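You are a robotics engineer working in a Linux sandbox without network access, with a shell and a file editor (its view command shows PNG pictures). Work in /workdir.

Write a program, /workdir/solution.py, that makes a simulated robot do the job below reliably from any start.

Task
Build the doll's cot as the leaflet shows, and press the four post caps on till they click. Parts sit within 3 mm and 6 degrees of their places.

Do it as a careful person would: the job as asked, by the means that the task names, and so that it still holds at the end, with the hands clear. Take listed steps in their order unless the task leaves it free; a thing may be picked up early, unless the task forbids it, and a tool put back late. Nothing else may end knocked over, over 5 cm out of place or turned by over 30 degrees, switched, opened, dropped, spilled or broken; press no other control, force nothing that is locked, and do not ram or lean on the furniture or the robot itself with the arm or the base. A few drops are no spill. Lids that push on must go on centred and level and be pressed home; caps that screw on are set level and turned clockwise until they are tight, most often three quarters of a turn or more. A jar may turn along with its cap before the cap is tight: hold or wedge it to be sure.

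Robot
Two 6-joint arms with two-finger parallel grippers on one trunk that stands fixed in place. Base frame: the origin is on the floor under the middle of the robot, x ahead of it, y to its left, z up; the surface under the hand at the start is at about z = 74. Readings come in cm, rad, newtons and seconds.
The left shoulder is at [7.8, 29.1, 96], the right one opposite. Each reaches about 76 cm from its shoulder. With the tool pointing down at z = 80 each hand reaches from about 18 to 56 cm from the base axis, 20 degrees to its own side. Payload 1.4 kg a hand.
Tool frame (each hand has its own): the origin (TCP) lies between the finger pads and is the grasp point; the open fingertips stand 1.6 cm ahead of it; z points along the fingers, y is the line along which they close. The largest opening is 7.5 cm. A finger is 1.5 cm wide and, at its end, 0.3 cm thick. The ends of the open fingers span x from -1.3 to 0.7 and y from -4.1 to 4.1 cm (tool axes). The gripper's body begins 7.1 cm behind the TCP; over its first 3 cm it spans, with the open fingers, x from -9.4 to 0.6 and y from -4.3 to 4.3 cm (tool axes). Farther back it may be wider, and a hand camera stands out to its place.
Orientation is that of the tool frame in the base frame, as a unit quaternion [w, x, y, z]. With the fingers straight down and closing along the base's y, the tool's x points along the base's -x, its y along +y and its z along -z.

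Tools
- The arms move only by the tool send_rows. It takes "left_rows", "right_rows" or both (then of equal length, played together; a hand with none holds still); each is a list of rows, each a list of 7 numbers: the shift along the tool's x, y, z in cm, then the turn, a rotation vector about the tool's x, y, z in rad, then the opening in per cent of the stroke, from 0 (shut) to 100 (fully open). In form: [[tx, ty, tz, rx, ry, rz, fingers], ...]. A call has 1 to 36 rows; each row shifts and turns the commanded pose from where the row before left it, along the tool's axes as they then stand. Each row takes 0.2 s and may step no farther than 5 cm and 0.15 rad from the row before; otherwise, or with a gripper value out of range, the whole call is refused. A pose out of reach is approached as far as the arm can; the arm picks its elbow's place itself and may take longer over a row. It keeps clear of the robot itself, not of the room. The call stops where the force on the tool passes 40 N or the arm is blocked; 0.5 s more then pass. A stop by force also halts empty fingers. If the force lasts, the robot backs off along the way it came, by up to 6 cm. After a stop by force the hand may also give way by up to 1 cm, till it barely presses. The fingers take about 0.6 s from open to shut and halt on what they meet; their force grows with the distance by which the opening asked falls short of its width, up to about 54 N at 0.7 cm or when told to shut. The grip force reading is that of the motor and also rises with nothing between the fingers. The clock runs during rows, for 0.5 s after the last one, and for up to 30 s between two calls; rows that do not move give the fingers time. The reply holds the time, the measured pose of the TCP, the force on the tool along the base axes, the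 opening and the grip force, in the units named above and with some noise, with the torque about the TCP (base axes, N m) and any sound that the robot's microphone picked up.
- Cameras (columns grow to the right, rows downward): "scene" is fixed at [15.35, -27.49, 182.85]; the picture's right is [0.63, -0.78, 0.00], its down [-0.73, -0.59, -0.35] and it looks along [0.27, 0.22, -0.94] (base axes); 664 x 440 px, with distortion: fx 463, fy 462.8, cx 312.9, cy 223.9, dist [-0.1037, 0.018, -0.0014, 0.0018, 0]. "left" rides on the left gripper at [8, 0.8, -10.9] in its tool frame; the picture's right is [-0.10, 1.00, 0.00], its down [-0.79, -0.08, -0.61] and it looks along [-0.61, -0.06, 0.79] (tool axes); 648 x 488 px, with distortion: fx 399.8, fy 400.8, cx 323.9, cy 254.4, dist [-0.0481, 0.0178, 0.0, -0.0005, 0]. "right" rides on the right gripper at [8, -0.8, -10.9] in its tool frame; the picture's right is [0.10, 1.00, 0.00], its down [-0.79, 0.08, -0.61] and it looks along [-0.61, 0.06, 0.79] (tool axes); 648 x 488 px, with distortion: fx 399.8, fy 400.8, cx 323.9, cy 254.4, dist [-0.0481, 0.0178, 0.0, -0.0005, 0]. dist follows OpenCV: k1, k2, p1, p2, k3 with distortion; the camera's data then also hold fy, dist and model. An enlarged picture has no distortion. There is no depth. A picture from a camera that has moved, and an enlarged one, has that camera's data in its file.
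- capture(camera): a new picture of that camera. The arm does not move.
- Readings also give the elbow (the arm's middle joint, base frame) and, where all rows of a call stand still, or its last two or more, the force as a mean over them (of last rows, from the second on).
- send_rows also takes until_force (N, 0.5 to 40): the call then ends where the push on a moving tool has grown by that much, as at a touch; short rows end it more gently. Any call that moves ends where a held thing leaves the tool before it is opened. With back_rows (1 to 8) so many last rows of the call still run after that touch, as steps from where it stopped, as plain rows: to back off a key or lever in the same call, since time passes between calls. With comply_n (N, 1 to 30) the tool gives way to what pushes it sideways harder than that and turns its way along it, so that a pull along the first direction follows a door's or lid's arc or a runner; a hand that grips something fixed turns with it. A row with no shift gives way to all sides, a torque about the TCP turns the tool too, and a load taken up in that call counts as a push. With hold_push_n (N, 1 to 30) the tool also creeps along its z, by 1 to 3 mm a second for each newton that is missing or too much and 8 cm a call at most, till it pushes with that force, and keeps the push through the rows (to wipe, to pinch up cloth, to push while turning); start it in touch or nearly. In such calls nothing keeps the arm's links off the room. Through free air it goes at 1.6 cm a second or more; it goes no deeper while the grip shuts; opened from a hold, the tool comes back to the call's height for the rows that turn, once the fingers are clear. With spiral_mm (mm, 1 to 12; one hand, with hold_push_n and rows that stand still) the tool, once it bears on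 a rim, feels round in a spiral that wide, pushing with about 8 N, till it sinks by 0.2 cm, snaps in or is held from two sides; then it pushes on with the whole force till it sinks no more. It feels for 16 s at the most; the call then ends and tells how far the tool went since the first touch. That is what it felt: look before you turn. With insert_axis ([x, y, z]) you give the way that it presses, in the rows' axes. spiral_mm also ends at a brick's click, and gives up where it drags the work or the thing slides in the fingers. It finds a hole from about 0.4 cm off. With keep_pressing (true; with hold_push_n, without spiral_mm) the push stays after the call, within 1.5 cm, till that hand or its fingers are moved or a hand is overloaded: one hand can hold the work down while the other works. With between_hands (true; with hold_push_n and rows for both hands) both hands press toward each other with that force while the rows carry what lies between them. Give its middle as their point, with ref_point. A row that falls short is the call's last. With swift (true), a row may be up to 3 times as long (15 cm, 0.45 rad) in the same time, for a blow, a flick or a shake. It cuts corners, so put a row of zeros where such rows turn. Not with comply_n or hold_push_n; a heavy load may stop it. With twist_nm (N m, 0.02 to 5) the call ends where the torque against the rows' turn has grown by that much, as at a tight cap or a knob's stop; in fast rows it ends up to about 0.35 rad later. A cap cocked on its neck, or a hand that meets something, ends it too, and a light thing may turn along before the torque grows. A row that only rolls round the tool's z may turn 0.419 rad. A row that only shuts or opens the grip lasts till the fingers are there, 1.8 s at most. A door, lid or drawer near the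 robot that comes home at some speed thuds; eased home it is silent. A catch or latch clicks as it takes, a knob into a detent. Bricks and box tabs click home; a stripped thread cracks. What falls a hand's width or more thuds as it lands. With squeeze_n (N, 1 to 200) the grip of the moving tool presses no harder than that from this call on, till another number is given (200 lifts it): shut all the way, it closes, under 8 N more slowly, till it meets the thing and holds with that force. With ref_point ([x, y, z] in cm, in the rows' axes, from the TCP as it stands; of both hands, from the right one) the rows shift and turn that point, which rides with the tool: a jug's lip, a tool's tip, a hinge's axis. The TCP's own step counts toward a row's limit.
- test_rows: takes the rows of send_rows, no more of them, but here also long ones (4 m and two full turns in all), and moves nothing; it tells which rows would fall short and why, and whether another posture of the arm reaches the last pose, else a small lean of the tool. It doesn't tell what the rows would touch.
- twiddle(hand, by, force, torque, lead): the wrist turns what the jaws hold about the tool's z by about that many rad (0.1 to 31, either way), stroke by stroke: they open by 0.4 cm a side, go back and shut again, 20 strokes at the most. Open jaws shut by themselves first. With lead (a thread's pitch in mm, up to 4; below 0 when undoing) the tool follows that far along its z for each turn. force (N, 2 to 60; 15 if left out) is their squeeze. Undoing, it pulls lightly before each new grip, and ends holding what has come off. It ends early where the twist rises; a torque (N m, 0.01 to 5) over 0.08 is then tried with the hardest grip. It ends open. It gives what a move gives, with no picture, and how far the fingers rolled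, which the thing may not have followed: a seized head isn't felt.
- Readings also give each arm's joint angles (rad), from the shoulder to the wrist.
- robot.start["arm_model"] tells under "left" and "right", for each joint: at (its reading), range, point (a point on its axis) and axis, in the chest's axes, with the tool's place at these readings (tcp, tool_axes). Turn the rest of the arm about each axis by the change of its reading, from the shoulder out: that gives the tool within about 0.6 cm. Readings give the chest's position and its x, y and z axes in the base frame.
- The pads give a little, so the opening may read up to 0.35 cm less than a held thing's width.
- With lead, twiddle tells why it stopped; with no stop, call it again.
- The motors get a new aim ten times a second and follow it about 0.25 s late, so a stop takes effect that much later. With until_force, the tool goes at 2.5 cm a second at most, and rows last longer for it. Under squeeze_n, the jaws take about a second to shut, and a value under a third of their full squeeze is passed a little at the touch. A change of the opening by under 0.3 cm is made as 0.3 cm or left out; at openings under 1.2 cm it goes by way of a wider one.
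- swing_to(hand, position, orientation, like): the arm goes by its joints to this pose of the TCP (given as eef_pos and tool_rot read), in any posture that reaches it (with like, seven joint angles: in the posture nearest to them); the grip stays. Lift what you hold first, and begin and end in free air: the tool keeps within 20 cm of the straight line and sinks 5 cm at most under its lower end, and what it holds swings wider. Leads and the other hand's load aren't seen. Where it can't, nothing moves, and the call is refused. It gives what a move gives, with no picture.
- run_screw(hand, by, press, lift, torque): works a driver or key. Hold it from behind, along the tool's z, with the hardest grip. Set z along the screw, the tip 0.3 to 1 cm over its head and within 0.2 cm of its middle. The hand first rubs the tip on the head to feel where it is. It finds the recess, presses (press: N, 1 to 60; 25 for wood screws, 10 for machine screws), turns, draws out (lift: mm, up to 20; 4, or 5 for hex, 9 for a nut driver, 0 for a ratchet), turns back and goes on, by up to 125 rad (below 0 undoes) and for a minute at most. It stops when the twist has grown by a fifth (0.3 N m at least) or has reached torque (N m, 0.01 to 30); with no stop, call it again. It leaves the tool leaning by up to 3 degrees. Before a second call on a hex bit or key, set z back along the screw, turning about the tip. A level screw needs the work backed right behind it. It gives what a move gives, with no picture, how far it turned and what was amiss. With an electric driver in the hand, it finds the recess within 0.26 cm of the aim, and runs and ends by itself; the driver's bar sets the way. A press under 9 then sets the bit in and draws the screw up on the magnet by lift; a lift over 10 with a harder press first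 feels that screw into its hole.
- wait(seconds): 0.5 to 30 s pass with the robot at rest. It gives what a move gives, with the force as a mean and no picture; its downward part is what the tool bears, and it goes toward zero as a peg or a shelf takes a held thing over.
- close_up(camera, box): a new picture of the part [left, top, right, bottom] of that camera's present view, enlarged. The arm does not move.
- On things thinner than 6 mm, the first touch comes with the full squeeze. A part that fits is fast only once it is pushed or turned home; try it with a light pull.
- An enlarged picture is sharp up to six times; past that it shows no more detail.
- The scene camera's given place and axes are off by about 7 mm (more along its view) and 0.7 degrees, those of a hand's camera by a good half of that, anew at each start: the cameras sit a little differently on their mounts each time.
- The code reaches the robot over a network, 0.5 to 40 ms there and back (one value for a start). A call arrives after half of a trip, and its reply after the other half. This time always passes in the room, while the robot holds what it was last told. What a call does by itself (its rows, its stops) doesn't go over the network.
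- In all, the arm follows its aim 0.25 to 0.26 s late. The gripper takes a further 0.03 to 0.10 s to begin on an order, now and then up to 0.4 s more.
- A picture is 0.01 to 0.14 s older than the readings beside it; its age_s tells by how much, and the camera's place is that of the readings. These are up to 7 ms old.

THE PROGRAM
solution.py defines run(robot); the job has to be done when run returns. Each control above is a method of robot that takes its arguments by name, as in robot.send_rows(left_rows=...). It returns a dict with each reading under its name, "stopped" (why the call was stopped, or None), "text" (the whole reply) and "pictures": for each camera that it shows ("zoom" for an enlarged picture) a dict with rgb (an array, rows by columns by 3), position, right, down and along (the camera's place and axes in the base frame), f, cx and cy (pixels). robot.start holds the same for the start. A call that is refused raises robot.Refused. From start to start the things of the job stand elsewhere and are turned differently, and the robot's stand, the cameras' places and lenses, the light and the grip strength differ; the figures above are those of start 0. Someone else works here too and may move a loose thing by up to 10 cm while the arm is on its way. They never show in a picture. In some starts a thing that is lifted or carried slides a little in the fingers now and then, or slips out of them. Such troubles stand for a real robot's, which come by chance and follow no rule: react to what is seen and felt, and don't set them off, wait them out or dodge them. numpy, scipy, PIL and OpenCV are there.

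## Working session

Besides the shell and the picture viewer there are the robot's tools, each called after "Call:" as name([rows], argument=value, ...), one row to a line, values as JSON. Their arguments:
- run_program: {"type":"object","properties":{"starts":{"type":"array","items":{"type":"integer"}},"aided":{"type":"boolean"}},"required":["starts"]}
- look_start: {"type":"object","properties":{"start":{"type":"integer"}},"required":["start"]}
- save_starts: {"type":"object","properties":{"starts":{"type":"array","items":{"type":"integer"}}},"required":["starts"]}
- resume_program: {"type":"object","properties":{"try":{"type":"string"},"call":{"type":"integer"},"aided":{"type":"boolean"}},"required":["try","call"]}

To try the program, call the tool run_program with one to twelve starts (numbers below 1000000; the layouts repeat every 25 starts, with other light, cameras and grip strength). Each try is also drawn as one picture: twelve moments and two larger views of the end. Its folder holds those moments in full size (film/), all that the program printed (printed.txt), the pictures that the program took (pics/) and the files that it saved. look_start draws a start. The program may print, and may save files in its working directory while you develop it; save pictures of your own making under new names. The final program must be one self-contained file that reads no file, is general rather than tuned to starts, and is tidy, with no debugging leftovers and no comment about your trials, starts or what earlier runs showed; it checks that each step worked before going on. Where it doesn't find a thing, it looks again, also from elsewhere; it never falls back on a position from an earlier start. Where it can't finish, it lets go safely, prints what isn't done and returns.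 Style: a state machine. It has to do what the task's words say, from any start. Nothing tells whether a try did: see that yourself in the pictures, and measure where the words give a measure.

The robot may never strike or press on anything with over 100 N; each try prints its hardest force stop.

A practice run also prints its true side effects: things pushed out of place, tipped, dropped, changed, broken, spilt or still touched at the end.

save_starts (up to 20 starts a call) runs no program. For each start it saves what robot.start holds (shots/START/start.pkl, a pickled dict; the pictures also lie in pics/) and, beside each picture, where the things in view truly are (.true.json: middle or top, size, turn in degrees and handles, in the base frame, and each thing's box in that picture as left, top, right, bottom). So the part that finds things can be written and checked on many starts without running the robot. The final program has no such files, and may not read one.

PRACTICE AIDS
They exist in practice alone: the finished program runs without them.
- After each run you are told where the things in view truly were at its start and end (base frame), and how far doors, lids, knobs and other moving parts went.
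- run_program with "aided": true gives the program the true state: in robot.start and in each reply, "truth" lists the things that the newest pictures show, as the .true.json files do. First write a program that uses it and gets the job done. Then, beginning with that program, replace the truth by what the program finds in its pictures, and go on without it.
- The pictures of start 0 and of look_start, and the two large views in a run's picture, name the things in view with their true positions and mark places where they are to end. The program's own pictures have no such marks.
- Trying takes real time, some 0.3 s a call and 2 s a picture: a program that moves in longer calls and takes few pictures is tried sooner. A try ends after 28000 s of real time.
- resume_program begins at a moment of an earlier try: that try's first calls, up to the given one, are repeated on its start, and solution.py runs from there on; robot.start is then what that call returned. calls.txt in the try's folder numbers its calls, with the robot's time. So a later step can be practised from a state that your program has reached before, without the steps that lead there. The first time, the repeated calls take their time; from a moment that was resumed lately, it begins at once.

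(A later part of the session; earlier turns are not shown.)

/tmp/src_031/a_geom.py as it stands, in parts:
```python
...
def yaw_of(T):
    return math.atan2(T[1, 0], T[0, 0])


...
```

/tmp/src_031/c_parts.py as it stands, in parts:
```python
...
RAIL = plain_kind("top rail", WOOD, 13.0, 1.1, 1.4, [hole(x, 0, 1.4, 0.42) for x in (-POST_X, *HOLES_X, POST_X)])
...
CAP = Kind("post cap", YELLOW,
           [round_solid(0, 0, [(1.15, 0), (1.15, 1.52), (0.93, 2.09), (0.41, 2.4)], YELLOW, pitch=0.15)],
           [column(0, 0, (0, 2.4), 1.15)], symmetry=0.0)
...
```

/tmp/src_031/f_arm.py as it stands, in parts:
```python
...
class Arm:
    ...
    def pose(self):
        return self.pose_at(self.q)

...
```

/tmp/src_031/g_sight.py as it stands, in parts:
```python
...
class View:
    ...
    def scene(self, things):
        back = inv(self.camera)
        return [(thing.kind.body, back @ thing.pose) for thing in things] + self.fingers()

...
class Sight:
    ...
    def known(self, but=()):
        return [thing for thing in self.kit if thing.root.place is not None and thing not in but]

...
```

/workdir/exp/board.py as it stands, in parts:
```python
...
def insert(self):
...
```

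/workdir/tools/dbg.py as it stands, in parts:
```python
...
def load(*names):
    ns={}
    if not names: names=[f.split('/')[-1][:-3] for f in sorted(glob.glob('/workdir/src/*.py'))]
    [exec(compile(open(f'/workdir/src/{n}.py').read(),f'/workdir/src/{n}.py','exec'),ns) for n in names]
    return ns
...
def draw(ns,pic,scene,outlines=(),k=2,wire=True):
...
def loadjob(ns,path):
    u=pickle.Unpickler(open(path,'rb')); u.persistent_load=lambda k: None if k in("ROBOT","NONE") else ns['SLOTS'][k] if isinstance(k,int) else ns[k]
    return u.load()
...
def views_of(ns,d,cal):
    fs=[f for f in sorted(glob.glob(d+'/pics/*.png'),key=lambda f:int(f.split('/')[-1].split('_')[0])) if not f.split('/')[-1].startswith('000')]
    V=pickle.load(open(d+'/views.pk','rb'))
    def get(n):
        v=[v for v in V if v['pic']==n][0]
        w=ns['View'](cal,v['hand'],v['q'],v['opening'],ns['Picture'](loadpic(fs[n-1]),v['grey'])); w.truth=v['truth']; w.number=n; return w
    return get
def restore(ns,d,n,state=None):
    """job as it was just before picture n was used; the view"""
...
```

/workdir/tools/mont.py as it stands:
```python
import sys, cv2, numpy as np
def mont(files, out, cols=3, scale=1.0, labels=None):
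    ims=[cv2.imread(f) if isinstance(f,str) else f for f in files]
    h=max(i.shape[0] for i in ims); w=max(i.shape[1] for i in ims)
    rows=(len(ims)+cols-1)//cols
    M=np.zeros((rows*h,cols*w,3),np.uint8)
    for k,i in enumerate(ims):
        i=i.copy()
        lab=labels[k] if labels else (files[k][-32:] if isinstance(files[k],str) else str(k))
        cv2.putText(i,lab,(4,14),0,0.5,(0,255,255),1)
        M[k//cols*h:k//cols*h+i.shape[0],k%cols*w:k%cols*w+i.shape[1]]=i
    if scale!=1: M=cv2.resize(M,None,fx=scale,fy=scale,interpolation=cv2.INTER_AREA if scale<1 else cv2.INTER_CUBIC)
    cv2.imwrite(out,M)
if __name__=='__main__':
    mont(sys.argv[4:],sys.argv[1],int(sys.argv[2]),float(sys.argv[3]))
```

```bash
cd /workdir; cat src/g_sight.py
```

```text
# ---------------------------------------------------------------- finding things

# How freely things are fitted: shifts in cm and turns in rad, in the room's axes or, in a hand, the tool's.
ON_TABLE = np.array([1.0, 1.0, 0.25, 0.006, 0.006, 0.1])
IN_PLACE = np.array([0.05, 0.05, 0.4, 0.03, 0.03, 0.01])
ASKEW = np.array([0.3, 0.3, 0.6, 0.1, 0.1, 0.05])
IN_HAND = np.array([0.12, 0.06, 0.12, 0.012, 0.01, 0.012])
SLID = np.array([0.6, 0.06, 0.6, 0.012, 0.12, 0.012])
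FRAME_MOVED, FRAME_NUDGED = np.array([3.0, 3.0, 0.2]), np.array([0.1, 0.1, 0.008])
FRAME_FLOOR, FINGER_FLOOR = (0.02, 0.001, 0.0), (0.03, 0.01, 0.002)
HELD_FLOOR, WATCHED_FLOOR = (0.02, 0.003, 0.0), (0.03, 0.004, 0.1)


def nudged(T, x):
    """The pose shifted along, and turned about, the room's axes."""
    return shift(*(T[:3, 3] + x[:3])) @ turn(*x[3:]) @ pose(T[:3, :3])


class View:
    """A picture from a hand's camera, with the readings of that moment."""

    def __init__(self, calibration, hand, q, opening, picture):
        self.calibration, self.hand, self.q, self.opening, self.picture = calibration, hand, q, opening, picture

    @property
    def camera(self):
        return self.calibration.camera(self.hand, self.q)

    def fingers(self):
        return hand_scene(self.calibration.mount(self.hand), self.opening)

    def scene(self, things):
        back = inv(self.camera)
        return [(thing.kind.body, back @ thing.pose) for thing in things] + self.fingers()

    def ground(self, rays, height):
        """Where rays of the camera meet a level plane, and how far off that is."""
        camera = self.camera
        rays = rays @ camera[:3, :3].T
        distance = (height - camera[2, 3]) / np.minimum(rays[..., 2], -0.05)
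        return camera[:3, 3] + rays * distance[..., None], distance


class Sight:
    """The kit's things and where the pictures show them. A thing whose root has no place is not found yet."""

    def __init__(self, link, calibration):
        self.link, self.calibration, self.greys = link, calibration, {hand: [] for hand in SIDE}
        self.frame, self.leaflet, stand, rack = Thing(FRAME), Thing(LEAFLET), Thing(STAND), Thing(RACK)
        self.kit = [self.frame, self.leaflet,
                    *(Thing(kind) for kind in [RAIL] * 2 + [SLAT] * 3 + [CAP] * 4), stand, rack]
        self.kit += [Thing(SPINDLE, place, stand) for place in STAND_PLACES]
        self.kit += [Thing(kind, place, rack) for kind, place in RACK_PLACES.items()]

    def known(self, but=()):
        return [thing for thing in self.kit if thing.root.place is not None and thing not in but]

    def missing(self):
        return [thing for thing in self.kit if thing.place is None]

    def group(self, root):
        return [root] + [thing for thing in self.kit if thing.parent is root]

    def look(self, arm):
        greys = self.greys[arm.hand]
        picture = Picture(self.link.robot.capture(camera=arm.hand)["pictures"][arm.hand])
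        if len(greys) < 7:
            greys.append(picture.grey)
        picture.grey = np.median(greys, axis=0)
        return View(self.calibration, arm.hand, arm.q, arm.opening, picture)

    # ---- the camera's seat on the hand

    def learn_mount(self, views):
        """Finds the open fingers in the mean of some views, where all else is blurred."""
        hand, calibration, picture = views[0].hand, self.calibration, copy.copy(views[0].picture)
        picture.rgb, picture.masks = np.mean([view.picture.rgb for view in views], axis=0), {}
        for view in views:
            view.picture.grey = picture.grey = views[-1].picture.grey
        tool = inv(calibration.mount(hand))

        def scene_at(T):
            return hand_scene(inv(T), views[0].opening)

        scene = scene_at(tool)
        outlines = [Outline(picture, scene, i) for i in range(2)]
        points = np.vstack([apply(scene[o.index][1], o.points) for o in outlines])[::2]
        across = np.vstack([o.across for o in outlines])[::2].astype(np.float32)
        shifts = np.array(list(itertools.product(*[np.arange(-0.8, 0.81, 0.06)] * 2, np.arange(-1.05, 1.1, 0.15))))
        pixels, dark = picture.project(points + shifts[:, None]).astype(np.float32), picture.mask(METAL, 1)
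        inner, outer = (cv2.remap(dark, pixels + d * across, None, cv2.INTER_LINEAR) for d in (-2, 2))
        first = shift(*shifts[np.tanh(2 * (inner - outer)).mean(1).argmax()]) @ tool
        fit = calibration.fit(picture, lambda x: inv(calibration.mount(hand, x)), scene_at, FINGER_FLOOR,
                              (5, 3, 2), first, 2)
        if not fit.good(100, 0.4, 0.1):
            raise Trouble(f"the {hand} camera does not show its fingers")
        calibration.learn(fit)

    # ---- the frame

    def fit_frame(self, view, first):
        calibration, others = self.calibration, self.known(but=[self.frame])
        rails = [thing for thing in others if thing.kind is RAIL and thing.parent is self.frame]
        others = rails + [thing for thing in others if thing not in rails]
        held = view.scene([thing for thing in others if isinstance(thing.parent, Arm)])
        around = [(thing.kind.body, inv(self.frame.pose) @ thing.pose)
                  for thing in others if not isinstance(thing.parent, Arm)]
        return calibration.fit(view.picture,
                               lambda x: inv(calibration.camera(view.hand, view.q, x)) @ calibration.frame(x),
                               lambda T: [(FRAME.body, T)] + [(body, T @ place) for body, place in around] + held,
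                               FRAME_FLOOR, (10, 6, 3, 2), first, 1 + len(rails))

    def frame_guesses(self, view, wide):
        """Poses of the frame before the camera, the likeliest first, and whether the frame would have moved."""
        if self.frame.place is not None:
            yield None, False
            scene = view.scene([self.frame] + self.known(but=[self.frame]))
            first = slide(view.picture, scene, rolls=np.linspace(-0.08, 0.08, 5))[0] @ scene[0][1]
            yield first, False
            yield first, True
        if wide:
            for T in self.guesses(view, self.frame):
                scene = [(FRAME.body, inv(view.camera) @ T)] + view.fingers()
                yield slide(view.picture, scene, 20, np.linspace(-0.1, 0.1, 7))[0] @ scene[0][1], True

    def sight_frame(self, view, wide=False):
        """Finds the frame in a view and learns from it. Returns the fit, or None."""
        calibration, was = self.calibration, self.frame.place
        calibration.renew_play(view.hand, view.q)
        before = calibration.x.copy(), calibration.P.copy()
        for first, anew in self.frame_guesses(view, wide):
            if anew:
                T = view.camera @ first
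                if was is not None and abs(wrap(yaw_of(T) - yaw_of(was))) > math.pi / 2:
                    first, T = first @ turn(z=math.pi), T @ turn(z=math.pi)
                calibration.put_frame(T, FRAME_MOVED)
                self.frame.place = calibration.frame()
            fit = self.fit_frame(view, first)
            if fit.good(200 if anew else 50, 0.55 if anew else 0.5 + 10 / (fit.count + 1)) and norm(fit.x) < 6:
                calibration.learn(fit)
                self.frame.place = calibration.frame()
                return fit
            (calibration.x, calibration.P), self.frame.place = (v.copy() for v in before), was
        return None

    # ---- loose things

    def seeds(self, view, root):
        """Places on the table where a view shows the thing's colour and nothing known accounts for it."""
        kind, picture = root.kind, view.picture
        if kind is LEAFLET:
            return [self.frame.pose[:2, 3] + [behind, 0] for behind in (16, 26, 36)], 10.0
        free = ~picture.cover(view.scene(self.known(but=self.group(root))), 4)
        v, u = np.nonzero((picture.mask(kind.material, 4)[:free.shape[0], :free.shape[1]] > 0.6) & free)
        level = TABLE + min(kind.height / 2, 5)
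        points, distance = view.ground(picture.rays(4 * np.c_[u, v] + 1.5), level)
        area = (4 / picture.f[0]) ** 2 * distance ** 3 / (view.camera[2, 3] - level)
        cell, seeds = max(3.0, 0.6 * kind.half.max()), []
        cells = np.floor(points[:, :2] / cell)
        for one in np.unique(cells[(distance < 85) & (points[:, 0] > 8)], axis=0):
            inside = (cells == one).all(1)
            if area[inside].sum() > min(0.5 * kind.half.prod(), 0.12 * cell ** 2):
                seeds.append((area[inside].sum(), points[inside, :2].mean(0)))
        return [seed for _, seed in sorted(seeds, key=lambda s: -s[0])[:24]], cell

    def guesses(self, view, root):
        """Poses at which the thing's outline lies on its colours, best first."""
        members = [(thing.kind.body, np.eye(4) if thing is root else thing.place) for thing in self.group(root)]
        members, back, fingers = members[:1] if root is self.frame else members, inv(view.camera), view.fingers()
        kind, middle = root.kind, np.array([0, 0, min(root.kind.height / 2, 5)])
        period = 2 * math.pi if kind is RACK else kind.symmetry
        pitch = min(1.7 / kind.half.max(), 0.3)
        yaws = np.linspace(-0.3, 0.3, 9) if kind is LEAFLET else np.arange(0, period + 0.01, pitch)

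        def slid(T, reach):
            was = apply(back @ T, middle)
            M, score = slide(view.picture, [(body, back @ T @ place) for body, place in members] + fingers,
                             view.picture.f[0] * reach / norm(was), shrink=4, tracked=len(members))
            return score, flat(*view.ground(unit(apply(M, was)), TABLE + middle[2])[0][:2], TABLE, yaw_of(T))

        seeds, reach = self.seeds(view, root)
        found = []
        for seed in seeds:
            T = max((slid(flat(*seed, TABLE, yaw), reach) for yaw in yaws), key=lambda guess: guess[0])[1]
            closer = [slid(T @ turn(z=d), 2.0) for d in (-0.08, -0.04, 0, 0.04, 0.08)]
            found.append(max(closer, key=lambda guess: guess[0]))
        return [T for score, T in sorted(found, key=lambda guess: -guess[0])[:4] if score > 0.2]

    def fit_loose(self, view, root, reaches=(10, 6, 3, 2)):
        """Fits a thing on the table, with all that stands in it."""
        group, back, start = self.group(root), inv(view.camera), root.pose
        members = [(thing.kind.body, inv(start) @ thing.pose) for thing in group]
        start, rest = flat(*start[:2, 3], TABLE, yaw_of(start)), view.scene(self.known(but=group))

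        def scene_of(x):
            T = back @ nudged(start, x)
            return [(body, T @ place) for body, place in members] + rest

        fit = Fit(view.picture, scene_of, ON_TABLE, reaches, len(members))
        fit.pose = nudged(start, fit.x)
        return fit

    def agreement(self, views, root):
        """The share of the thing's outline that all the views confirm."""
        group = self.group(root)
        scenes = [(view.picture, view.scene(group + self.known(but=group))) for view in views]
        outlines = [Outline(picture, scene, i, most=100).search(3) for picture, scene in scenes
                    for i in range(len(group))]
        return joined(outlines, "coloured").sum() / ((~joined(outlines, "faint")).sum() + 10)

    def overlaps(self, root):
        waist = skin_balls(root.kind, np.eye(4)) * [1, 1, 0, 0] + [0, 0, min(root.kind.height / 2, 1.2), 0]
        return root.kind is not LEAFLET and clearance(root.pose, waist, self.known(but=self.group(root)))[0] < -0.35

    def find(self, root, views):
        """Searches the views for a thing that has no place."""
        for view in views:
            for T in self.guesses(view, root):
                root.place = T
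                fit = self.fit_loose(view, root)
                root.place = fit.pose
                if (fit.good(30, 0.35 if root.kind is LEAFLET else 0.6) and not self.overlaps(root)
                        and self.agreement(views, root) > 0.45):
                    return fit
            root.place = None
        return None

    def sight_loose(self, view, root, wide=True):
        """Finds a thing on the table anew, where it was or, if `wide`, elsewhere in the view."""
        was, group = root.place, self.group(root)
        scene = view.scene(group + self.known(but=group))
        for reach in (0, 50)[:1 + wide]:
            if reach:
                middle = apply(slide(view.picture, scene, reach, tracked=len(group))[0] @ scene[0][1],
                               (0, 0, root.kind.height / 2))
                root.place = flat(*view.ground(unit(middle), TABLE + root.kind.height / 2)[0][:2], TABLE, yaw_of(was))
            fit = self.fit_loose(view, root, (16, 10, 6, 3, 2))
            if fit.good(30, 0.6, 0.3):
                root.place = fit.pose
                return fit
        root.place = None
        return wide and self.find(root, [view])

    def nearest_first(self, views, point):
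        """The views that have a point well inside their picture."""
        seen = [(apply(inv(view.camera), point), view) for view in views]
        return [view for at, view in sorted(seen, key=lambda s: norm(s[0]))
                if at[2] > 5 and view.picture.inside(view.picture.project(at), 25)]

    def take_stock(self, views):
        """Finds what has no place yet, and places the rest anew. Tells whether the frame is among them."""
        if self.frame.place is None:
            views = sorted(views, key=lambda view: -view.picture.mask(WOOD, 4).sum())
            first = next((view for view in views if self.sight_frame(view, wide=True)), None)
            if first is None:
                return False
            for view in sorted(views, key=lambda view: view.hand != first.hand):
                if view is not first:
                    self.sight_frame(view)
        for root in self.kit[1:]:
            if root.parent is None and (root.place is not None or self.find(root, views)):
                for view in self.nearest_first(views, apply(root.pose, (0, 0, root.kind.height / 2)))[:4]:
                    fit = self.fit_loose(view, root)
                    if fit.good(30, 0.6, 0.4):
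                        root.place = fit.pose
                        break
        return True

    # ---- parts in a hand or in the frame

    def fit_placed(self, view, part, askew=False):
        """Fits a part in the frame: about where it should be, or `askew` from several heights."""
        back, rest, fits = inv(view.camera), view.scene(self.known(but=[part])), []
        for height in (0, 0.6, 1.2, 2.4) if askew else (0,):
            start = raised(part.pose, height)
            fits.append(Fit(view.picture, lambda x: [(part.kind.body, back @ nudged(start, x))] + rest,
                            *((ASKEW, (16, 10, 6, 3, 2)) if askew else (IN_PLACE, (8, 4, 2)))))
            fits[-1].pose = nudged(start, fits[-1].x)
        return max(fits, key=lambda fit: fit.hits)

    def sight_held(self, view, part):
        """Finds how a part lies between the fingers, also after it has slid. Returns the fit, or None."""
        calibration, arm, rest = self.calibration, part.parent, view.scene(self.known(but=[part]))
        calibration.renew_play(arm.hand, arm.q)
        before, floor = calibration.P, HELD_FLOOR if view.hand == arm.hand else WATCHED_FLOOR

        def seen_at(x):
            camera = calibration.camera(view.hand, view.q, x)
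            return inv(camera) @ calibration.tool(arm.hand, arm.q, x) @ calibration.held(x)

        def fitted(spread, reaches):
            calibration.P = before.copy()
            calibration.doubt(calibration.HELD, spread)
            found = calibration.fit(view.picture, seen_at, lambda T: [(part.kind.body, T)] + rest, floor, reaches)
            return found, calibration.P

        fit, doubted = fitted(IN_HAND / 5, (8, 4, 2))
        if not fit.good(25, 0.75, 0.4) or norm(fit.x) > 3:
            for reaches in ((12, 6, 3, 2), (30, 18, 10, 6, 3, 2)):
                slid = fitted(SLID, reaches)
                if slid[0].hits > 1.18 * fit.hits + 3 * (norm(slid[0].x) - norm(fit.x)):
                    fit, doubted = slid
        # In the hand's shadow a spindle does not look white.
        shaded = part.kind is SPINDLE and fit.count >= 25 and fit.share > 0.75
        if not (shaded or fit.good(25, 0.5, 0.0)):
            calibration.P = before
            return None
        calibration.P = doubted
        calibration.learn(fit)
        part.place = calibration.held()
        return fit
```

```bash
cd /workdir; cat > /tmp/t1.py <<'E'
import sys; sys.path.insert(0,'tools')
from dbg import *
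ns=load(); ns['dbg']=lambda *a:None
globals().update({k:v for k,v in ns.items() if not k.startswith('__')})
d='runs/032_start308'
for s in ['state_1006_choose','state_1054_choose','state_1070_choose','state_1094_choose','state_1105_choose','state_1129_choose']:
    job,_,_=loadjob(ns,f'{d}/{s}.pk')
    print(s,[(t.kind.name,None if t.place is None else (t.pose[:3,3].round(1),round(yaw_of(t.pose),2))) for t in job.sight.kit if t.kind in (RAIL,CAP) and t.parent is None])
E
python3 /tmp/t1.py; cat src/f_arm.py | sed -n 1,181p; cat src/h_route.py
```

```text
state_1006_choose [('top rail', (array([ 13.5, -44.9,  74. ]), 1.09)), ('post cap', (array([28.5, -2. , 74. ]), 0.04)), ('post cap', (array([ 26.8, -26.7,  74. ]), 0.08)), ('post cap', (array([ 19.9, -15.6,  74.1]), 0.06)), ('post cap', (array([ 37., -26.,  74.]), -2.09))]
state_1054_choose [('top rail', (array([ 18.4, -36.2,  74.1]), 0.96)), ('post cap', (array([28.5, -2. , 74. ]), 0.04)), ('post cap', (array([ 26.8, -26.7,  74. ]), 0.08)), ('post cap', (array([ 19.9, -15.6,  74.1]), 0.06)), ('post cap', (array([ 37., -26.,  74.]), -2.09))]
state_1070_choose [('top rail', (array([116.6,  13.7,  73.9]), 0.66)), ('post cap', (array([28.5, -2. , 74. ]), 0.04)), ('post cap', (array([ 26.8, -26.7,  74. ]), 0.08)), ('post cap', (array([ 19.9, -15.6,  74.1]), 0.06)), ('post cap', (array([ 37., -26.,  74.]), -2.09))]
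state_1094_choose [('top rail', None), ('post cap', (array([28.5, -2. , 74. ]), 0.04)), ('post cap', (array([ 26.8, -26.7,  74. ]), 0.08)), ('post cap', (array([ 19.9, -15.6,  74.1]), 0.06)), ('post cap', (array([ 37., -26.,  74.]), -2.09))]
state_1105_choose [('top rail', (array([107.9,   9.3,  74.1]), 0.65)), ('post cap', (array([28.5, -2. , 74. ]), 0.04)), ('post cap', (array([ 26.8, -26.7,  74. ]), 0.08)), ('post cap', (array([ 19.9, -15.6,  74.1]), 0.06)), ('post cap', (array([ 37., -26.,  74.]), -2.09))]
state_1129_choose [('top rail', None), ('post cap', (array([28.5, -2. , 74. ]), 0.04)), ('post cap', (array([ 26.8, -26.7,  74. ]), 0.08)), ('post cap', (array([ 19.9, -15.6,  74.1]), 0.06)), ('post cap', (array([ 37., -26.,  74.]), -2.09))]


# ---------------------------------------------------------------- moving an arm

STIFFNESS = np.array([6500.0, 7100.0, 7400.0, 1500.0, 1500.0, 1200.0])  # N cm for each rad that a joint trails
FRICTION = np.radians([0.25, 0.6, 0.5, 0.35, 0.4, 0.4])  # how far a moving joint trails, as a first guess
RELUCTANCE = np.array([12.0, 3.0, 3.0, 0.5, 0.5, 0.3])  # small corrections are left to the wrist, which has less play
BLOCKED = 0.06  # a joint that trails by this much more than its friction is held back
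NO_FORCE = np.zeros(3), np.zeros(3)


class Trouble(Exception):
    """A step did not work as it should."""


class Link:
    """The robot, its newest readings and the sounds that it has picked up."""

    def __init__(self, robot):
        self.robot, self.readings, self.heard = robot, robot.start, ""

    def call(self, control, **arguments):
        try:
            self.readings = getattr(self.robot, control)(**arguments)
        except self.robot.Refused as refusal:
            raise Trouble(f"{control} was refused: {refusal}") from None
        self.heard += str(self.readings.get("heard") or "")
        return self.readings


def eased(length):
    """Shares of a way, one for each row, that start and end gently and never step by more than 1 / length."""
    rows = max(math.ceil(length * math.pi / 2), math.ceil(3 * math.sqrt(length)), 1)
    return (1 - np.cos(np.arange(1, rows + 1) * math.pi / rows)) / 2


class Arm:
    """One soft arm. `q` and `aim` are joint angles as read and as commanded; poses are true ones.

    `effort` is a force, and the point of the tool where it acts, that the arm keeps up while it moves.
    """

    def __init__(self, link, calibration, hand):
        self.link, self.calibration, self.hand = link, calibration, hand
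        self.aim, self.friction, self.grip, self.effort = self.q, FRICTION.copy(), 100.0, NO_FORCE
        self.failures = []
        self.ways = np.zeros(6)  # how each joint last moved, as long as it is still pulled that way

    def reading(self, name):
        return self.link.readings[f"{self.hand}_{name}"]

    @property
    def q(self):
        w, x, y, z = self.reading("tool_rot")
        return inverse(self.hand, pose(Rotation.from_quat([x, y, z, w]).as_matrix(), self.reading("eef_pos")))

    @property
    def pose(self):
        return self.pose_at(self.q)

    @property
    def opening(self):
        return self.reading("opening")

    def limbs(self, q=None):
        """The hand and the forearm, now or in a posture, as things to keep clear of."""
        q = self.q if q is None else q
        elbow, wrist = chain(self.hand, q)[0][2:4]
        along = unit(wrist - elbow)
        side = unit(np.cross((0, 0, 1), along))
        return [Thing(HAND, self.pose_at(q)),
                Thing(FOREARM_TUBE, pose(np.c_[side, np.cross(along, side), along], elbow))]

    def shyness(self, q):
        """Costs for postures near those in which a step went wrong."""
        return sum(5 * np.exp(-((q - posture) ** 2).sum(-1) / 0.08) for posture in self.failures)

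    def pose_at(self, q):
        return self.calibration.tool(self.hand, q)

    def solve(self, T):
        return self.calibration.solve(self.hand, T)

    def strain(self, q, force, point):
        """How far the aim has to lie beyond the joints for a point of the tool to exert a force."""
        return jacobian(self.hand, q, apply(forward(self.hand, q), point))[:3].T @ force / STIFFNESS

    @property
    def lead(self):
        return self.aim - self.q - self.strain(self.q, *self.effort)

    def send(self, aims, still=0):
        """Commands these joint angles in turn, then stands still for some rows."""
        rows, last = [], forward(self.hand, self.aim)
        for T in forward(self.hand, np.clip(np.reshape(aims, (-1, 6)), JOINT_LOW, JOINT_HIGH)):
            step = to_vec(inv(last) @ T)
            count = max(1, math.ceil(max(norm(step[:3]) / 4.5, norm(step[3:]) / 0.14)))
            stops = [between(last, T, i / count) for i in range(count + 1)]
            rows += [[*map(float, to_vec(inv(a) @ b)), self.grip] for a, b in zip(stops, stops[1:])]
            last = T
        rows += [[0.0] * 6 + [self.grip]] * still
        was = self.q
        for first in range(0, len(rows), 36):
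            reply = self.link.call("send_rows", **{f"{self.hand}_rows": rows[first:first + 36]})
            if reply["stopped"] or "out of reach" in reply["text"]:
                self.find_aim()
                raise Trouble(f"the {self.hand} arm {reply['stopped'] or 'fell short'}")
        aim, went = inverse(self.hand, last), self.q - was
        self.ways = np.where(abs(aim - self.aim) < 1e-4, self.ways,
                             np.sign(went) * (abs(went) > 6e-4) * (went * (aim - self.q) > 0))
        self.aim = aim

    def find_aim(self):
        """After a stop the commanded pose is unknown: commands the pose where the tool is."""
        self.aim, self.ways = self.q, np.zeros(6)
        self.link.call("swing_to", hand=self.hand, position=self.reading("eef_pos"),
                       orientation=self.reading("tool_rot"), like=self.reading("joint angles"))

    def follow(self, path, still=0, free=True):
        """Runs through these joint angles; each joint is led by as much as its friction makes it trail."""
        aims, lead, last, run = [], np.clip(self.lead, -self.friction, self.friction), self.q, np.zeros(6)
        for q in path:
            run = np.where((q - last) * run >= 0, run, 0) + q - last
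            lead = np.where(abs(run) > 0.001, np.sign(run) * self.friction, lead)
            aims.append(q + lead + self.strain(q, *self.effort))
            last = q
        self.send(aims, still)
        if free and self.effort is NO_FORCE:
            trailed = np.clip(self.lead * np.sign(run), 0, 0.02)
            self.friction += 0.35 * (trailed - self.friction) * (abs(run) > 0.008)

    def swing(self, postures, speed=3.0):
        """Goes by the joints through these postures, at most `speed` cm a row."""
        path, last = [], self.q
        for q in postures:
            step = to_vec(inv(forward(self.hand, last)) @ forward(self.hand, q))
            length = max(norm(step[:3]), 28 * norm(step[3:]), 28 * abs(q - last).max()) / speed
            path += [last + share * (q - last) for share in eased(length)]
            last = q
        self.follow(path, still=1)

    def glide(self, goal, speed=1.5, still=1, free=True):
        """Takes the tool along a straight line."""
        start = self.pose
        step = to_vec(inv(start) @ goal)
        shares = eased(max(norm(step[:3]), 20 * norm(step[3:])) / speed)
        self.follow(self.solve(np.array([between(start, goal, share) for share in shares])), still, free)

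    def miss(self, goal, point, lever):
        """How far a point of the tool is from its place at the goal, and the turn that is left times a lever."""
        now = self.pose
        return np.r_[apply(goal, point) - apply(now, point), lever * rotvec(goal @ inv(now))]

    def creep(self, goal, point, lever):
        """One small step to a pose. A joint that turns back first has its friction to cross."""
        J = jacobian(self.hand, self.q, apply(self.pose, point)) * np.repeat([1, lever], 3)[:, None]
        step = np.linalg.solve(J.T @ J + np.diag(RELUCTANCE ** 2), J.T @ self.miss(goal, point, lever))
        way = np.sign(step) * (abs(step) * np.linalg.norm(J, axis=0) > 0.02)
        slack = np.maximum(self.friction - self.lead * way, 0) * (way != self.ways)
        self.send([self.aim + abs(way) * step + 0.8 * way * slack], still=1)

    def settle(self, goal, point=(0, 0, 0), lever=6.0, within=0.1, tries=4):
        """Creeps till the tool is at a pose, or till something holds it back."""
        for _ in range(tries):
            if norm(self.miss(goal, point, lever)) < within or (abs(self.lead) - self.friction).max() > BLOCKED:
                break
            self.creep(goal, point, lever)

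    def press(self, force, point, rows=3):
        """Adds a force, exerted at a point of the tool, to what the arm does now."""
        extra = self.strain(self.q, force, point)
        self.send([self.aim + extra * (i + 1) / rows for i in range(rows)], still=2)

    def relax(self):
        """Takes the push off what the tool touches, so that it stays put when it comes free."""
        self.effort = NO_FORCE
        self.send([(self.aim + self.q) / 2, self.q], still=1)

    def set_opening(self, opening):
        self.grip = float(np.clip(100 * opening / FULL_OPENING, 0, 100))
        self.send([], still=2)


# ---------------------------------------------------------------- ways through the room

LEAST_ROOM = 0.35  # how near a planned pose may come to the arm's limits


def azimuth(hand, point):
    return math.atan2(point[1] - shoulder(hand)[1], point[0] - shoulder(hand)[0])


def fan_pose(hand, heading, radius=24.0, height=100.0, pitch=0.0):
    """A pose high over the near part of the table, facing away from the shoulder."""
    return tool_pose((*shoulder(hand)[:2] + radius * np.array([math.cos(heading), math.sin(heading)]), height),
                     heading, pitch)


def rest_pose(hand):
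    return fan_pose(hand, -0.45 * SIDE[hand])


def gaps(poses, balls, things, enough=4.0):
    return np.minimum(clearance(poses, balls, things, enough), height_over_table(poses, balls))


def viewpoints(arm, target, distances, sightlines):
    """Poses in reach from which the hand's camera looks down at a point, along one of some lines past its fingers."""
    poses = []
    for swerve, pitch in itertools.product(np.linspace(-1.5, 1.5, 11), np.arange(-0.6, 0.9, 0.2)):
        T = tool_pose((0, 0, 0), azimuth(arm.hand, target) + swerve, pitch)
        poses += [moved(T, target - apply(T @ MOUNT[arm.hand], distance * unit(line))) for distance in distances
                  for line in sightlines]
    poses = np.array(poses)
    return poses[room(arm.solve(poses)) > 1.5]


def in_view(hand, T, point):
    """Whether the camera has a point in its picture, on the near side of the fingers, with the tool at this pose."""
    x, y, z = apply(inv(T @ MOUNT[hand]), point)
    return abs(x) < 0.6 * z and -0.5 * z < y < 0.1 * z


def escapes(hand, T):
    """Poses above and behind a pose, where a way may begin or end."""
    inward, back = -unit((T[:3, 3] - shoulder(hand)) * [1, 1, 0]), unit(T[:3, 0] * [1, 1, 0] - T[:3, 2] * [1, 1, 0])
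    poses = []
    for height, way in itertools.product((0, 2.5, 5, 9, 14, 19),
                                         (0 * back, 4 * inward, 10 * inward, 18 * inward, 5 * back, 12 * back)):
        away = moved(T, way + [0, 0, height])
        poses += [away, nudged(away, np.r_[0, 0, 0, 0.35 * np.cross((0, 0, 1), inward)])]
    return poses[2:]


def route(arm, goal, balls, things):
    """Postures up to a goal between which moves by the joints keep the balls clear of the things; or None."""
    hand = arm.hand
    fan = [fan_pose(hand, SIDE[hand] * heading, *rest) for heading in (-0.5, -0.1, 0.3, 0.7, 1.0)
           for rest in ((22, 101, 0.0), (30, 107, 0.45))]
    poses = np.array([arm.pose, goal, *escapes(hand, arm.pose), *escapes(hand, goal), *fan])
    q, free = arm.solve(poses), gaps(poses, balls, things)
    marks = np.array([(0, 0, 0, 1), (-9, 0, -9, 1), (9, 0, -11, 1), (0, 12, 0, 1)])
    marks = (marks @ poses.transpose(0, 2, 1))[..., :3]
    apart = np.linalg.norm(marks[:, None] - marks, axis=-1).max(-1)

    @functools.cache
    def passable(a, b, margin):
        """The margin is waived near the ends, as far as they are close to something themselves."""
        stops = arm.pose_at(np.linspace(q[a], q[b], 2 + int(apart[a, b] / min(margin, 1.5))))
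        funnels = [free[end] - 0.2 + 0.15 * np.linalg.norm(stops[:, :3, 3] - poses[end, :3, 3], axis=1)
                   for end in (0, 1)]
        return (gaps(stops, balls, things, margin) >= np.minimum(np.minimum(*funnels), margin)).all()

    for margin in (2.5, 1.3, 0.6):
        usable = (room(q) > LEAST_ROOM) & (free >= np.minimum(margin, free[:2].min() - 0.1))
        usable[:2] = True
        cost = (apart + 4.0) * np.outer(usable, usable)
        for _ in range(250):
            before, path = csgraph.dijkstra(cost, indices=0, return_predecessors=True)[1], [1]
            if before[1] < 0:
                break
            while path[0]:
                path.insert(0, before[path[0]])
            blocked = next((leg for leg in zip(path, path[1:]) if not passable(*leg, margin)), None)
            if blocked is None:
                return q[path[1:]]
            cost[blocked] = 0
            cost[:, blocked] += 2.0 * (cost[:, blocked] > 0)
    return None
```

```bash
cd /workdir; cat > /tmp/t2.py <<'E'
import sys; sys.path.insert(0,'tools')
from dbg import *
ns=load(); ns['dbg']=lambda *a:None
globals().update({k:v for k,v in ns.items() if not k.startswith('__')})
d='runs/032_start308'
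job,_,_=loadjob(ns,f'{d}/state_1054_approach.pk')
get=views_of(ns,d,job.calibration)
ims=[]
for n in (229,230,231,237,238,239,240,241,242,243,244,246):
    v=get(n); rail=job.errand.thing
    im=draw(ns,v.picture,v.scene([rail]),k=1); cv2.putText(im,str(n),(10,30),0,1,(0,255,255),2); ims.append(cv2.resize(im,(432,325)))
cv2.imwrite('/tmp/m.png',np.vstack([np.hstack(ims[i:i+4]) for i in (0,4,8)]))
E
python3 /tmp/t2.py; sed -n 1,189p src/a_geom.py | grep -n "BODY\|def room\|JOINT_" ; grep -n "BODY" src/c_parts.py src/b_solid.py
```

```text
124:JOINT_LOW = np.array([-1.5, -1.2, 0.25, -1.53, 0.45, -2.05])
125:JOINT_HIGH = np.array([2.0, 2.05, 2.75, 1.53, 2.69, 2.05])
186:def room(q):
189:    return np.minimum(15 * np.minimum(q - JOINT_LOW, JOINT_HIGH - q).min(-1), UPPER_ARM + FOREARM - span)
src/c_parts.py:185:BODY = [Thing(TRUNK, shift(z=TABLE))]
```

View /tmp/m.png

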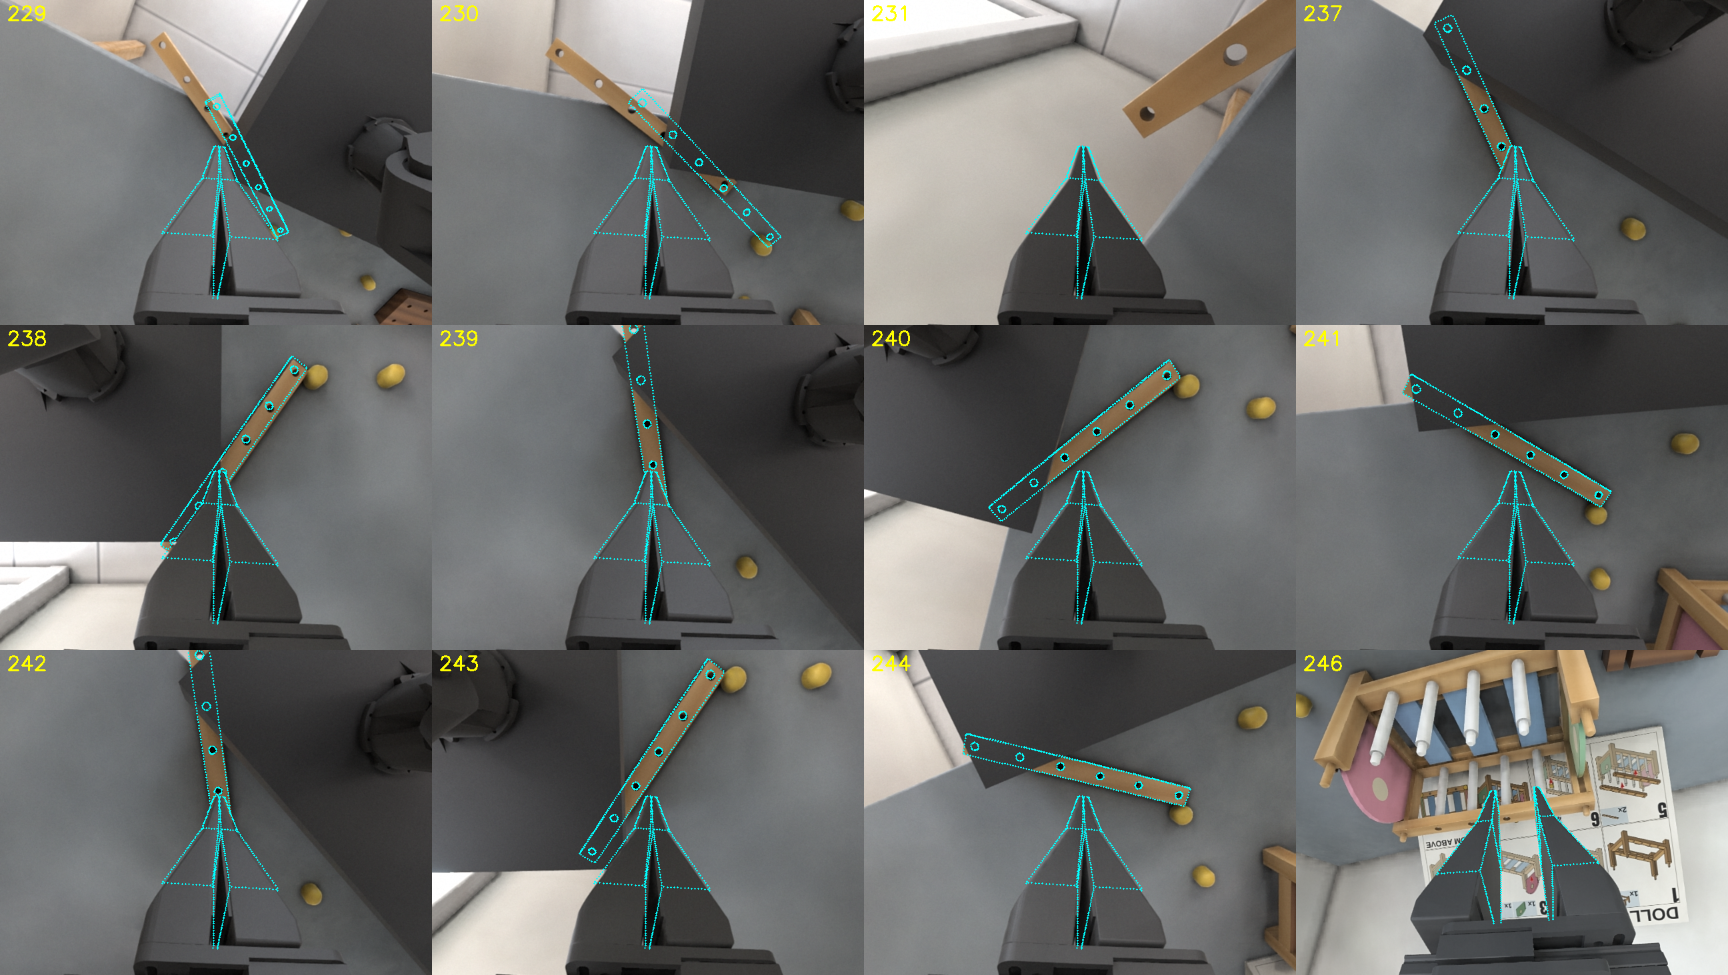

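```bash
cd /workdir; sed -n 150,213p src/c_parts.py; grep -n "TROUBLE" runs/032_start305/log.txt | cut -c1-150; awk '/== approach .*headboard/{f=1} f{print; n++} n>70{exit}' runs/032_start305/log.txt | cut -c1-200
```

```text
        half[2] = max(half[2] - rounding, 0.0)
        grid = np.array(list(itertools.product(*(np.linspace(-h, h, 1 + math.ceil(2 * h / 1.2)) for h in half))))
        skin = grid[(abs(grid) > np.array(half) - 1e-6).any(1)]
        balls.append(np.c_[apply(place, skin + [x, y, z]), np.full(len(skin), rounding)])
    return np.vstack(balls)


# ---------------------------------------------------------------- things and the room between them

TRUNK = Kind("trunk", METAL, PALM.solids,
             [block((-10, 8), (-38, 38), (0, 27)), block((0, 17.0), (-44, 44), (5, 6.5))]
             + [column(6, 30 * s, (0, 27), 9.0) for s in BOTH])
HAND = Kind("hand", METAL, PALM.solids,
            [block((-0.9 * (2.2 - z), 0.7), (-5, 5), (z, z + 1)) for z in np.arange(-5, 1)]
            + [block((-12, 3), (-8, 8), (-12, -4.5)), column(-4.4, 0, (-30, -12), 7.5),
               block((0, 13), (-5.5, 5.5), (-16.5, -7))])
FOREARM_TUBE = Kind("forearm", METAL, PALM.solids, [column(0, 0, (-6, FOREARM + 6), 8.0)])


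class Thing:
    """Something of a kind, placed in the room or on a parent (a thing or a hand). It may be `slack` off its place."""

    def __init__(self, kind, place=None, parent=None, slack=0.0):
        self.kind, self.place, self.parent, self.slack = kind, place, parent, slack

    @property
    def pose(self):
        return self.place if self.parent is None else self.parent.pose @ self.place

    @property
    def root(self):
        """The thing that it stands on or in, else itself."""
        return self.parent if isinstance(self.parent, Thing) else self


BODY = [Thing(TRUNK, shift(z=TABLE))]


def clearance(poses, balls, things, enough=4.0):
    """For each of some poses, the least gap between the balls that ride with it and the things, up to `enough`."""
    poses = np.reshape(poses, (-1, 4, 4))
    points = (balls[:, :3] @ poses[:, :3, :3].transpose(0, 2, 1) + poses[:, None, :3, 3]).reshape(-1, 3)
    radii, gaps = np.tile(balls[:, 3], len(poses)), np.full(len(points), float(enough))
    for thing in things:
        T, blocks = thing.pose, thing.kind.blocks
        outer = blocks[:, 3:6] + blocks[:, 6:] * [1, 1, 0]
        low, high = (blocks[:, :3] - outer).min(0), (blocks[:, :3] + outer).max(0)
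        middle, half = apply(T, (low + high) / 2), abs(T[:3, :3]) @ (high - low) / 2
        near = np.flatnonzero(abs(points[:, 0] - middle[0]) - radii < half[0] + enough)
        for axis in (1, 2):
            near = near[abs(points[near, axis] - middle[axis]) - radii[near] < half[axis] + enough]
        if len(near):
            local = (points[near] - T[:3, 3]) @ T[:3, :3]
            for piece in blocks:
                x, y, z = (abs(local - piece[:3]) - piece[3:6]).T
                side = np.hypot(np.maximum(x, 0), np.maximum(y, 0)) + np.minimum(np.maximum(x, y), 0) - piece[6]
                gap = np.hypot(np.maximum(side, 0), np.maximum(z, 0)) + np.minimum(np.maximum(side, z), 0)
                gaps[near] = np.minimum(gaps[near], gap - radii[near] - thing.slack)
    return gaps.reshape(len(poses), len(balls)).min(1)


def height_over_table(poses, balls):
    poses = np.reshape(poses, (-1, 4, 4))
    return (poses[:, 2, :3] @ balls[:, :3].T + poses[:, 2, 3:] - balls[:, 3]).min(1) - TABLE
35:[65 p21 47s] TROUBLE the right arm stopped in row 8 (right hand): the held thing left the tool; the commanded pose is now the measured one
259:[378 p89 72s] TROUBLE the headboard is out of sight
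270:[390 p93 74s] TROUBLE the headboard is out of sight
278:[400 p96 75s] TROUBLE the headboard is out of sight
286:[410 p99 76s] TROUBLE the headboard is out of sight
294:[420 p102 78s] TROUBLE the headboard is out of sight
302:[430 p105 80s] TROUBLE the headboard is out of sight
[356 p84 71s] == approach left headboard [50.  6.] to [-11.9   0.    5. ] pitch 0.60 at [ 0.  0. 10.] cost 1.8
[361 p85 71s] frame in 85 left 222 0.92 0.92 0.76 x=0.6 [ 37.386 -15.674  -0.254]
[361 p85 71s]   loose board rack 85 n=209 0.95 0.93 0.86 x=0.3
[363 p86 71s] frame in 86 left None [ 37.386 -15.674  -0.254]
[363 p86 71s]   loose board rack 86 False
[363 p86 71s] change [-0.039  0.185 -0.091 -0.001 -0.001  0.003]
[363 p86 71s] == grip
[366 p86 71s] descent [ 0.024  0.027 -0.017 -0.031 -0.002  0.02 ]
[367 p86 71s] grasp miss [-0.047 -0.021 -0.017  0.012  0.026 -0.003]
[369 p86 71s] opening 0.5 0.6
[370 p86 71s] == carry left headboard [50.  6.] to [-11.9   0.    5. ] pitch 0.60 at [ 0.  0. 10.] cost 1.8
[373 p87 71s] frame in 87 left 682 0.95 0.92 0.86 x=1.5 [ 37.376 -15.678  -0.256]
[378 p89 72s] frame in 88 right 365 0.80 0.72 0.54 x=3.1 [ 37.349 -15.722  -0.257]
[378 p89 72s] frame in 89 left None [ 37.349 -15.722  -0.257]
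[378 p89 72s]   held in 88 None [0. 0. 0. 0. 0. 0.] ERR None
[378 p89 72s] TROUBLE the headboard is out of sight
[378 p89 72s] == recover
[380 p89 72s] == choose
[380 p89 72s] == carry left headboard [ 26. -13.] to [-11.9   0.    5. ] pitch 0.60 at [ 0.  0. 10.] cost 3.5
[383 p90 73s] frame in 90 left 649 0.96 0.95 0.87 x=0.9 [ 37.334 -14.64   -0.332]
[383 p90 73s] == choose
[383 p90 74s] == carry left headboard [31. 10.] to [-11.9   0.    5. ] pitch 0.60 at [ 0.  0. 10.] cost 2.8
[385 p91 74s] frame in 91 left 641 0.95 0.93 0.88 x=1.0 [ 37.312 -14.623  -0.332]
[390 p93 74s] frame in 92 right 394 0.94 0.88 0.88 x=1.3 [ 37.224 -14.675  -0.332]
[390 p93 74s] frame in 93 left None [ 37.224 -14.675  -0.332]
[390 p93 74s]   held in 92 None [0. 0. 0. 0. 0. 0.] ERR None
[390 p93 74s] TROUBLE the headboard is out of sight
[390 p93 74s] == recover
[392 p93 74s] == choose
[392 p93 74s] == carry left headboard [ 26. -11.] to [-11.9   0.    5. ] pitch 0.60 at [ 0.  0. 10.] cost 6.5
[395 p94 75s] frame in 94 left 615 0.96 0.94 0.87 x=0.8 [ 37.234 -14.668  -0.332]
[400 p96 75s] frame in 95 right 718 0.88 0.81 0.59 x=2.8 [ 37.226 -14.716  -0.332]
[400 p96 75s] frame in 96 left None [ 37.226 -14.716  -0.332]
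[400 p96 75s]   held in 95 None [0. 0. 0. 0. 0. 0.] ERR None
[400 p96 75s] TROUBLE the headboard is out of sight
[400 p96 75s] == recover
[402 p96 75s] == choose
[402 p96 75s] == carry left headboard [ 26. -11.] to [-11.9   0.    5. ] pitch 0.60 at [ 0.  0. 10.] cost 7.3
[405 p97 76s] frame in 97 left 627 0.95 0.93 0.87 x=1.0 [ 37.235 -14.707  -0.332]
[410 p99 76s] frame in 98 right 332 0.90 0.78 0.77 x=1.5 [ 37.228 -14.687  -0.332]
[410 p99 76s] frame in 99 left None [ 37.228 -14.687  -0.332]
[410 p99 76s]   held in 98 None [0. 0. 0. 0. 0. 0.] ERR None
[410 p99 76s] TROUBLE the headboard is out of sight
[410 p99 76s] == recover
[412 p99 76s] == choose
[412 p99 77s] == carry left headboard [ 26. -11.] to [-11.9   0.    5. ] pitch 0.60 at [ 0.  0. 10.] cost 9.8
[415 p100 78s] frame in 100 left 628 0.95 0.93 0.87 x=1.0 [ 37.235 -14.682  -0.332]
[420 p102 78s] frame in 101 right 690 0.93 0.88 0.84 x=1.2 [ 37.231 -14.679  -0.331]
[420 p102 78s] frame in 102 left None [ 37.231 -14.679  -0.331]
[420 p102 78s]   held in 101 None [0. 0. 0. 0. 0. 0.] ERR None
[420 p102 78s] TROUBLE the headboard is out of sight
[420 p102 78s] == recover
[422 p102 78s] == choose
[422 p102 80s] == carry left headboard [ 26. -11.] to [-11.9   0.    5. ] pitch 0.60 at [ 0.  0. 10.] cost 13.2
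[425 p103 80s] frame in 103 left 628 0.94 0.92 0.86 x=0.7 [ 37.234 -14.675  -0.331]
[430 p105 80s] frame in 104 right 437 0.92 0.86 0.80 x=1.2 [ 37.228 -14.671  -0.331]
[430 p105 80s] frame in 105 left None [ 37.228 -14.671  -0.331]
[430 p105 80s]   held in 104 None [0. 0. 0. 0. 0. 0.] ERR None
[430 p105 80s] TROUBLE the headboard is out of sight
[430 p105 80s] == recover
[432 p105 80s] == choose
[432 p105 82s] == carry left headboard [ 26. -11.] to [-11.9   0.    5. ] pitch 0.60 at [ 0.  0. 10.] cost 16.4
[435 p106 82s] frame in 106 left 630 0.95 0.93 0.88 x=0.8 [ 37.232 -14.669  -0.331]
[440 p108 82s] frame in 107 right 621 0.91 0.84 0.87 x=1.2 [ 37.228 -14.665  -0.331]
[440 p108 82s] frame in 108 left None [ 37.228 -14.665  -0.331]
[440 p108 82s]   held in 107 n=148 0.72 0.62 0.17 x=2.2 [ 0.286 -0.047  0.905  0.019 -0.061 -0.003] ERR None
[440 p108 82s] == dip
[446 p110 83s] frame in 109 right 610 0.94 0.87 0.88 x=1.3 [ 37.23  -14.673  -0.33 ]
[446 p110 83s] frame in 110 left None [ 37.23  -14.673  -0.33 ]
[446 p110 83s]   held in 109 n=171 0.88 0.80 0.44 x=2.0 [ 0.93  -0.102  1.679  0.008 -0.017 -0.002] ERR None
[446 p110 83s] miss [-0.238 -0.36   0.745 -0.18   0.183 -0.055]
```

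```bash
cd /workdir; cat > /tmp/t3.py <<'E'
import sys; sys.path.insert(0,'tools')
from dbg import *
ns=load(); ns['dbg']=lambda *a:None
globals().update({k:v for k,v in ns.items() if not k.startswith('__')})
d=sys.argv[1]; ims=[]
for n in map(int,sys.argv[2:]):
    job,v=restore(ns,d,n)
    im=draw(ns,v.picture,v.scene(job.sight.known()),k=1); cv2.putText(im,str(n),(10,30),0,1,(0,255,255),2); ims.append(im)
while len(ims)%3: ims.append(ims[0]*0)
cv2.imwrite('/tmp/m.png',np.vstack([np.hstack(ims[i:i+3]) for i in range(0,len(ims),3)]))
E
cp /tmp/t3.py tools/show.py; python3 tools/show.py runs/032_start305 87 88 89 92 95 107; grep -n "TROUBLE" -B8 -A12 runs/032_start308/log.txt | sed -n 1,45p | cut -c1-180
```

```text
196-[289 p67 55s] descent [ 0.151  0.104  0.206 -0.014 -0.018  0.037]
197-[292 p67 55s] grasp miss [ 0.016 -0.044  0.065 -0.018 -0.016 -0.006]
198-[294 p67 55s] opening 0.5 0.6
199-[295 p67 55s] == carry left headboard [45. 21.] to [-11.9   0.    5. ] pitch 1.00 at [ 0.  -3.8  8.7] cost 10.0
200-[298 p68 55s] frame in 68 left 710 0.89 0.88 0.81 x=1.1 [46.434 -5.623  1.416]
201-[303 p70 55s] frame in 69 right 341 0.78 0.76 0.43 x=1.6 [46.41  -5.632  1.415]
202-[303 p70 55s] frame in 70 left None [46.41  -5.632  1.415]
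203-[303 p70 56s]   held in 69 None [-0. -0. -0. -0. -0. -0.] ERR None
204:[303 p70 56s] TROUBLE the headboard is out of sight
205-[303 p70 56s] == recover
206-[305 p70 56s] == choose
207-[305 p70 56s] == carry left headboard [ 45. -17.] to [-11.9   0.    5. ] pitch 1.00 at [ 0.  -3.8  8.7] cost 6.2
208-[308 p71 56s] frame in 71 left 710 0.90 0.88 0.83 x=1.1 [46.419 -5.622  1.415]
209-[313 p73 56s] frame in 72 right 393 0.85 0.82 0.68 x=1.1 [46.422 -5.617  1.416]
210-[313 p73 57s] frame in 73 left None [46.422 -5.617  1.416]
211-[313 p73 57s]   held in 72 None [-0. -0. -0. -0. -0. -0.] ERR None
212:[313 p73 57s] TROUBLE the headboard is out of sight
213-[313 p73 57s] == recover
214-[315 p73 57s] == choose
215-[315 p73 57s] == carry left headboard [ 45. -17.] to [-11.9   0.    5. ] pitch 1.00 at [ 0.  -3.8  8.7] cost 7.1
216-[318 p74 57s] frame in 74 left 707 0.89 0.88 0.82 x=0.9 [46.426 -5.615  1.416]
217-[323 p76 57s] frame in 75 right 399 0.78 0.72 0.44 x=0.8 [46.433 -5.606  1.416]
218-[323 p76 58s] frame in 76 left None [46.433 -5.606  1.416]
219-[323 p76 58s]   held in 75 n=135 0.93 0.93 0.85 x=2.6 [ 1.422 -0.009  0.387  0.002  0.11  -0.003] ERR None
220-[323 p76 58s] == dip
221-[329 p78 58s] frame in 77 right 393 0.89 0.85 0.69 x=0.9 [46.437 -5.6    1.416]
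222-[329 p78 58s] frame in 78 left None [46.437 -5.6    1.416]
223-[329 p78 58s]   held in 77 n=136 0.96 0.95 0.90 x=1.5 [ 1.429 -0.012  0.463  0.004  0.108 -0.003] ERR None
224-[329 p78 58s] miss [-0.28  -0.067 -0.038 -0.067 -0.079 -0.099]
--
637-[936 p205 85s] == grip
638-[939 p205 85s] descent [ 0.155 -0.181 -0.119 -0.021 -0.02   0.002]
639-[940 p205 85s] grasp miss [-0.056  0.026  0.048  0.01   0.001 -0.   ]
640-[942 p205 85s] opening 2.14 2.2
641-[943 p205 85s] == carry right top rail [ 21. -47.] to [ 0.   6.4 13.5] pitch 0.15 at [0.  0.  1.8] cost 2.6
642-[944 p205 86s] STOPPED stopped in row 8 (right hand): the held thing left the tool; the commanded pose is now the measured one
643-[944 p205 86s] HEARD thud
644-[944 p205 86s] TEXT ['heard: thud']
645:[945 p205 86s] TROUBLE the right arm stopped in row 8 (right hand): the held thing left the tool; the commanded pose is now the measured one
646-[945 p205 86s] == recover
647-[946 p205 86s] LOST top rail [ 21.497 -47.417  90.373]
648-[948 p205 86s] == choose
649-[948 p205 86s] == search
650-[952 p206 86s] frame in 206 left 525 0.89 0.83 0.78 x=1.8 [46.371 -5.646  1.412]
651-[954 p207 87s] frame in 207 left 549 0.90 0.86 0.78 x=0.9 [46.384 -5.639  1.412]
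```

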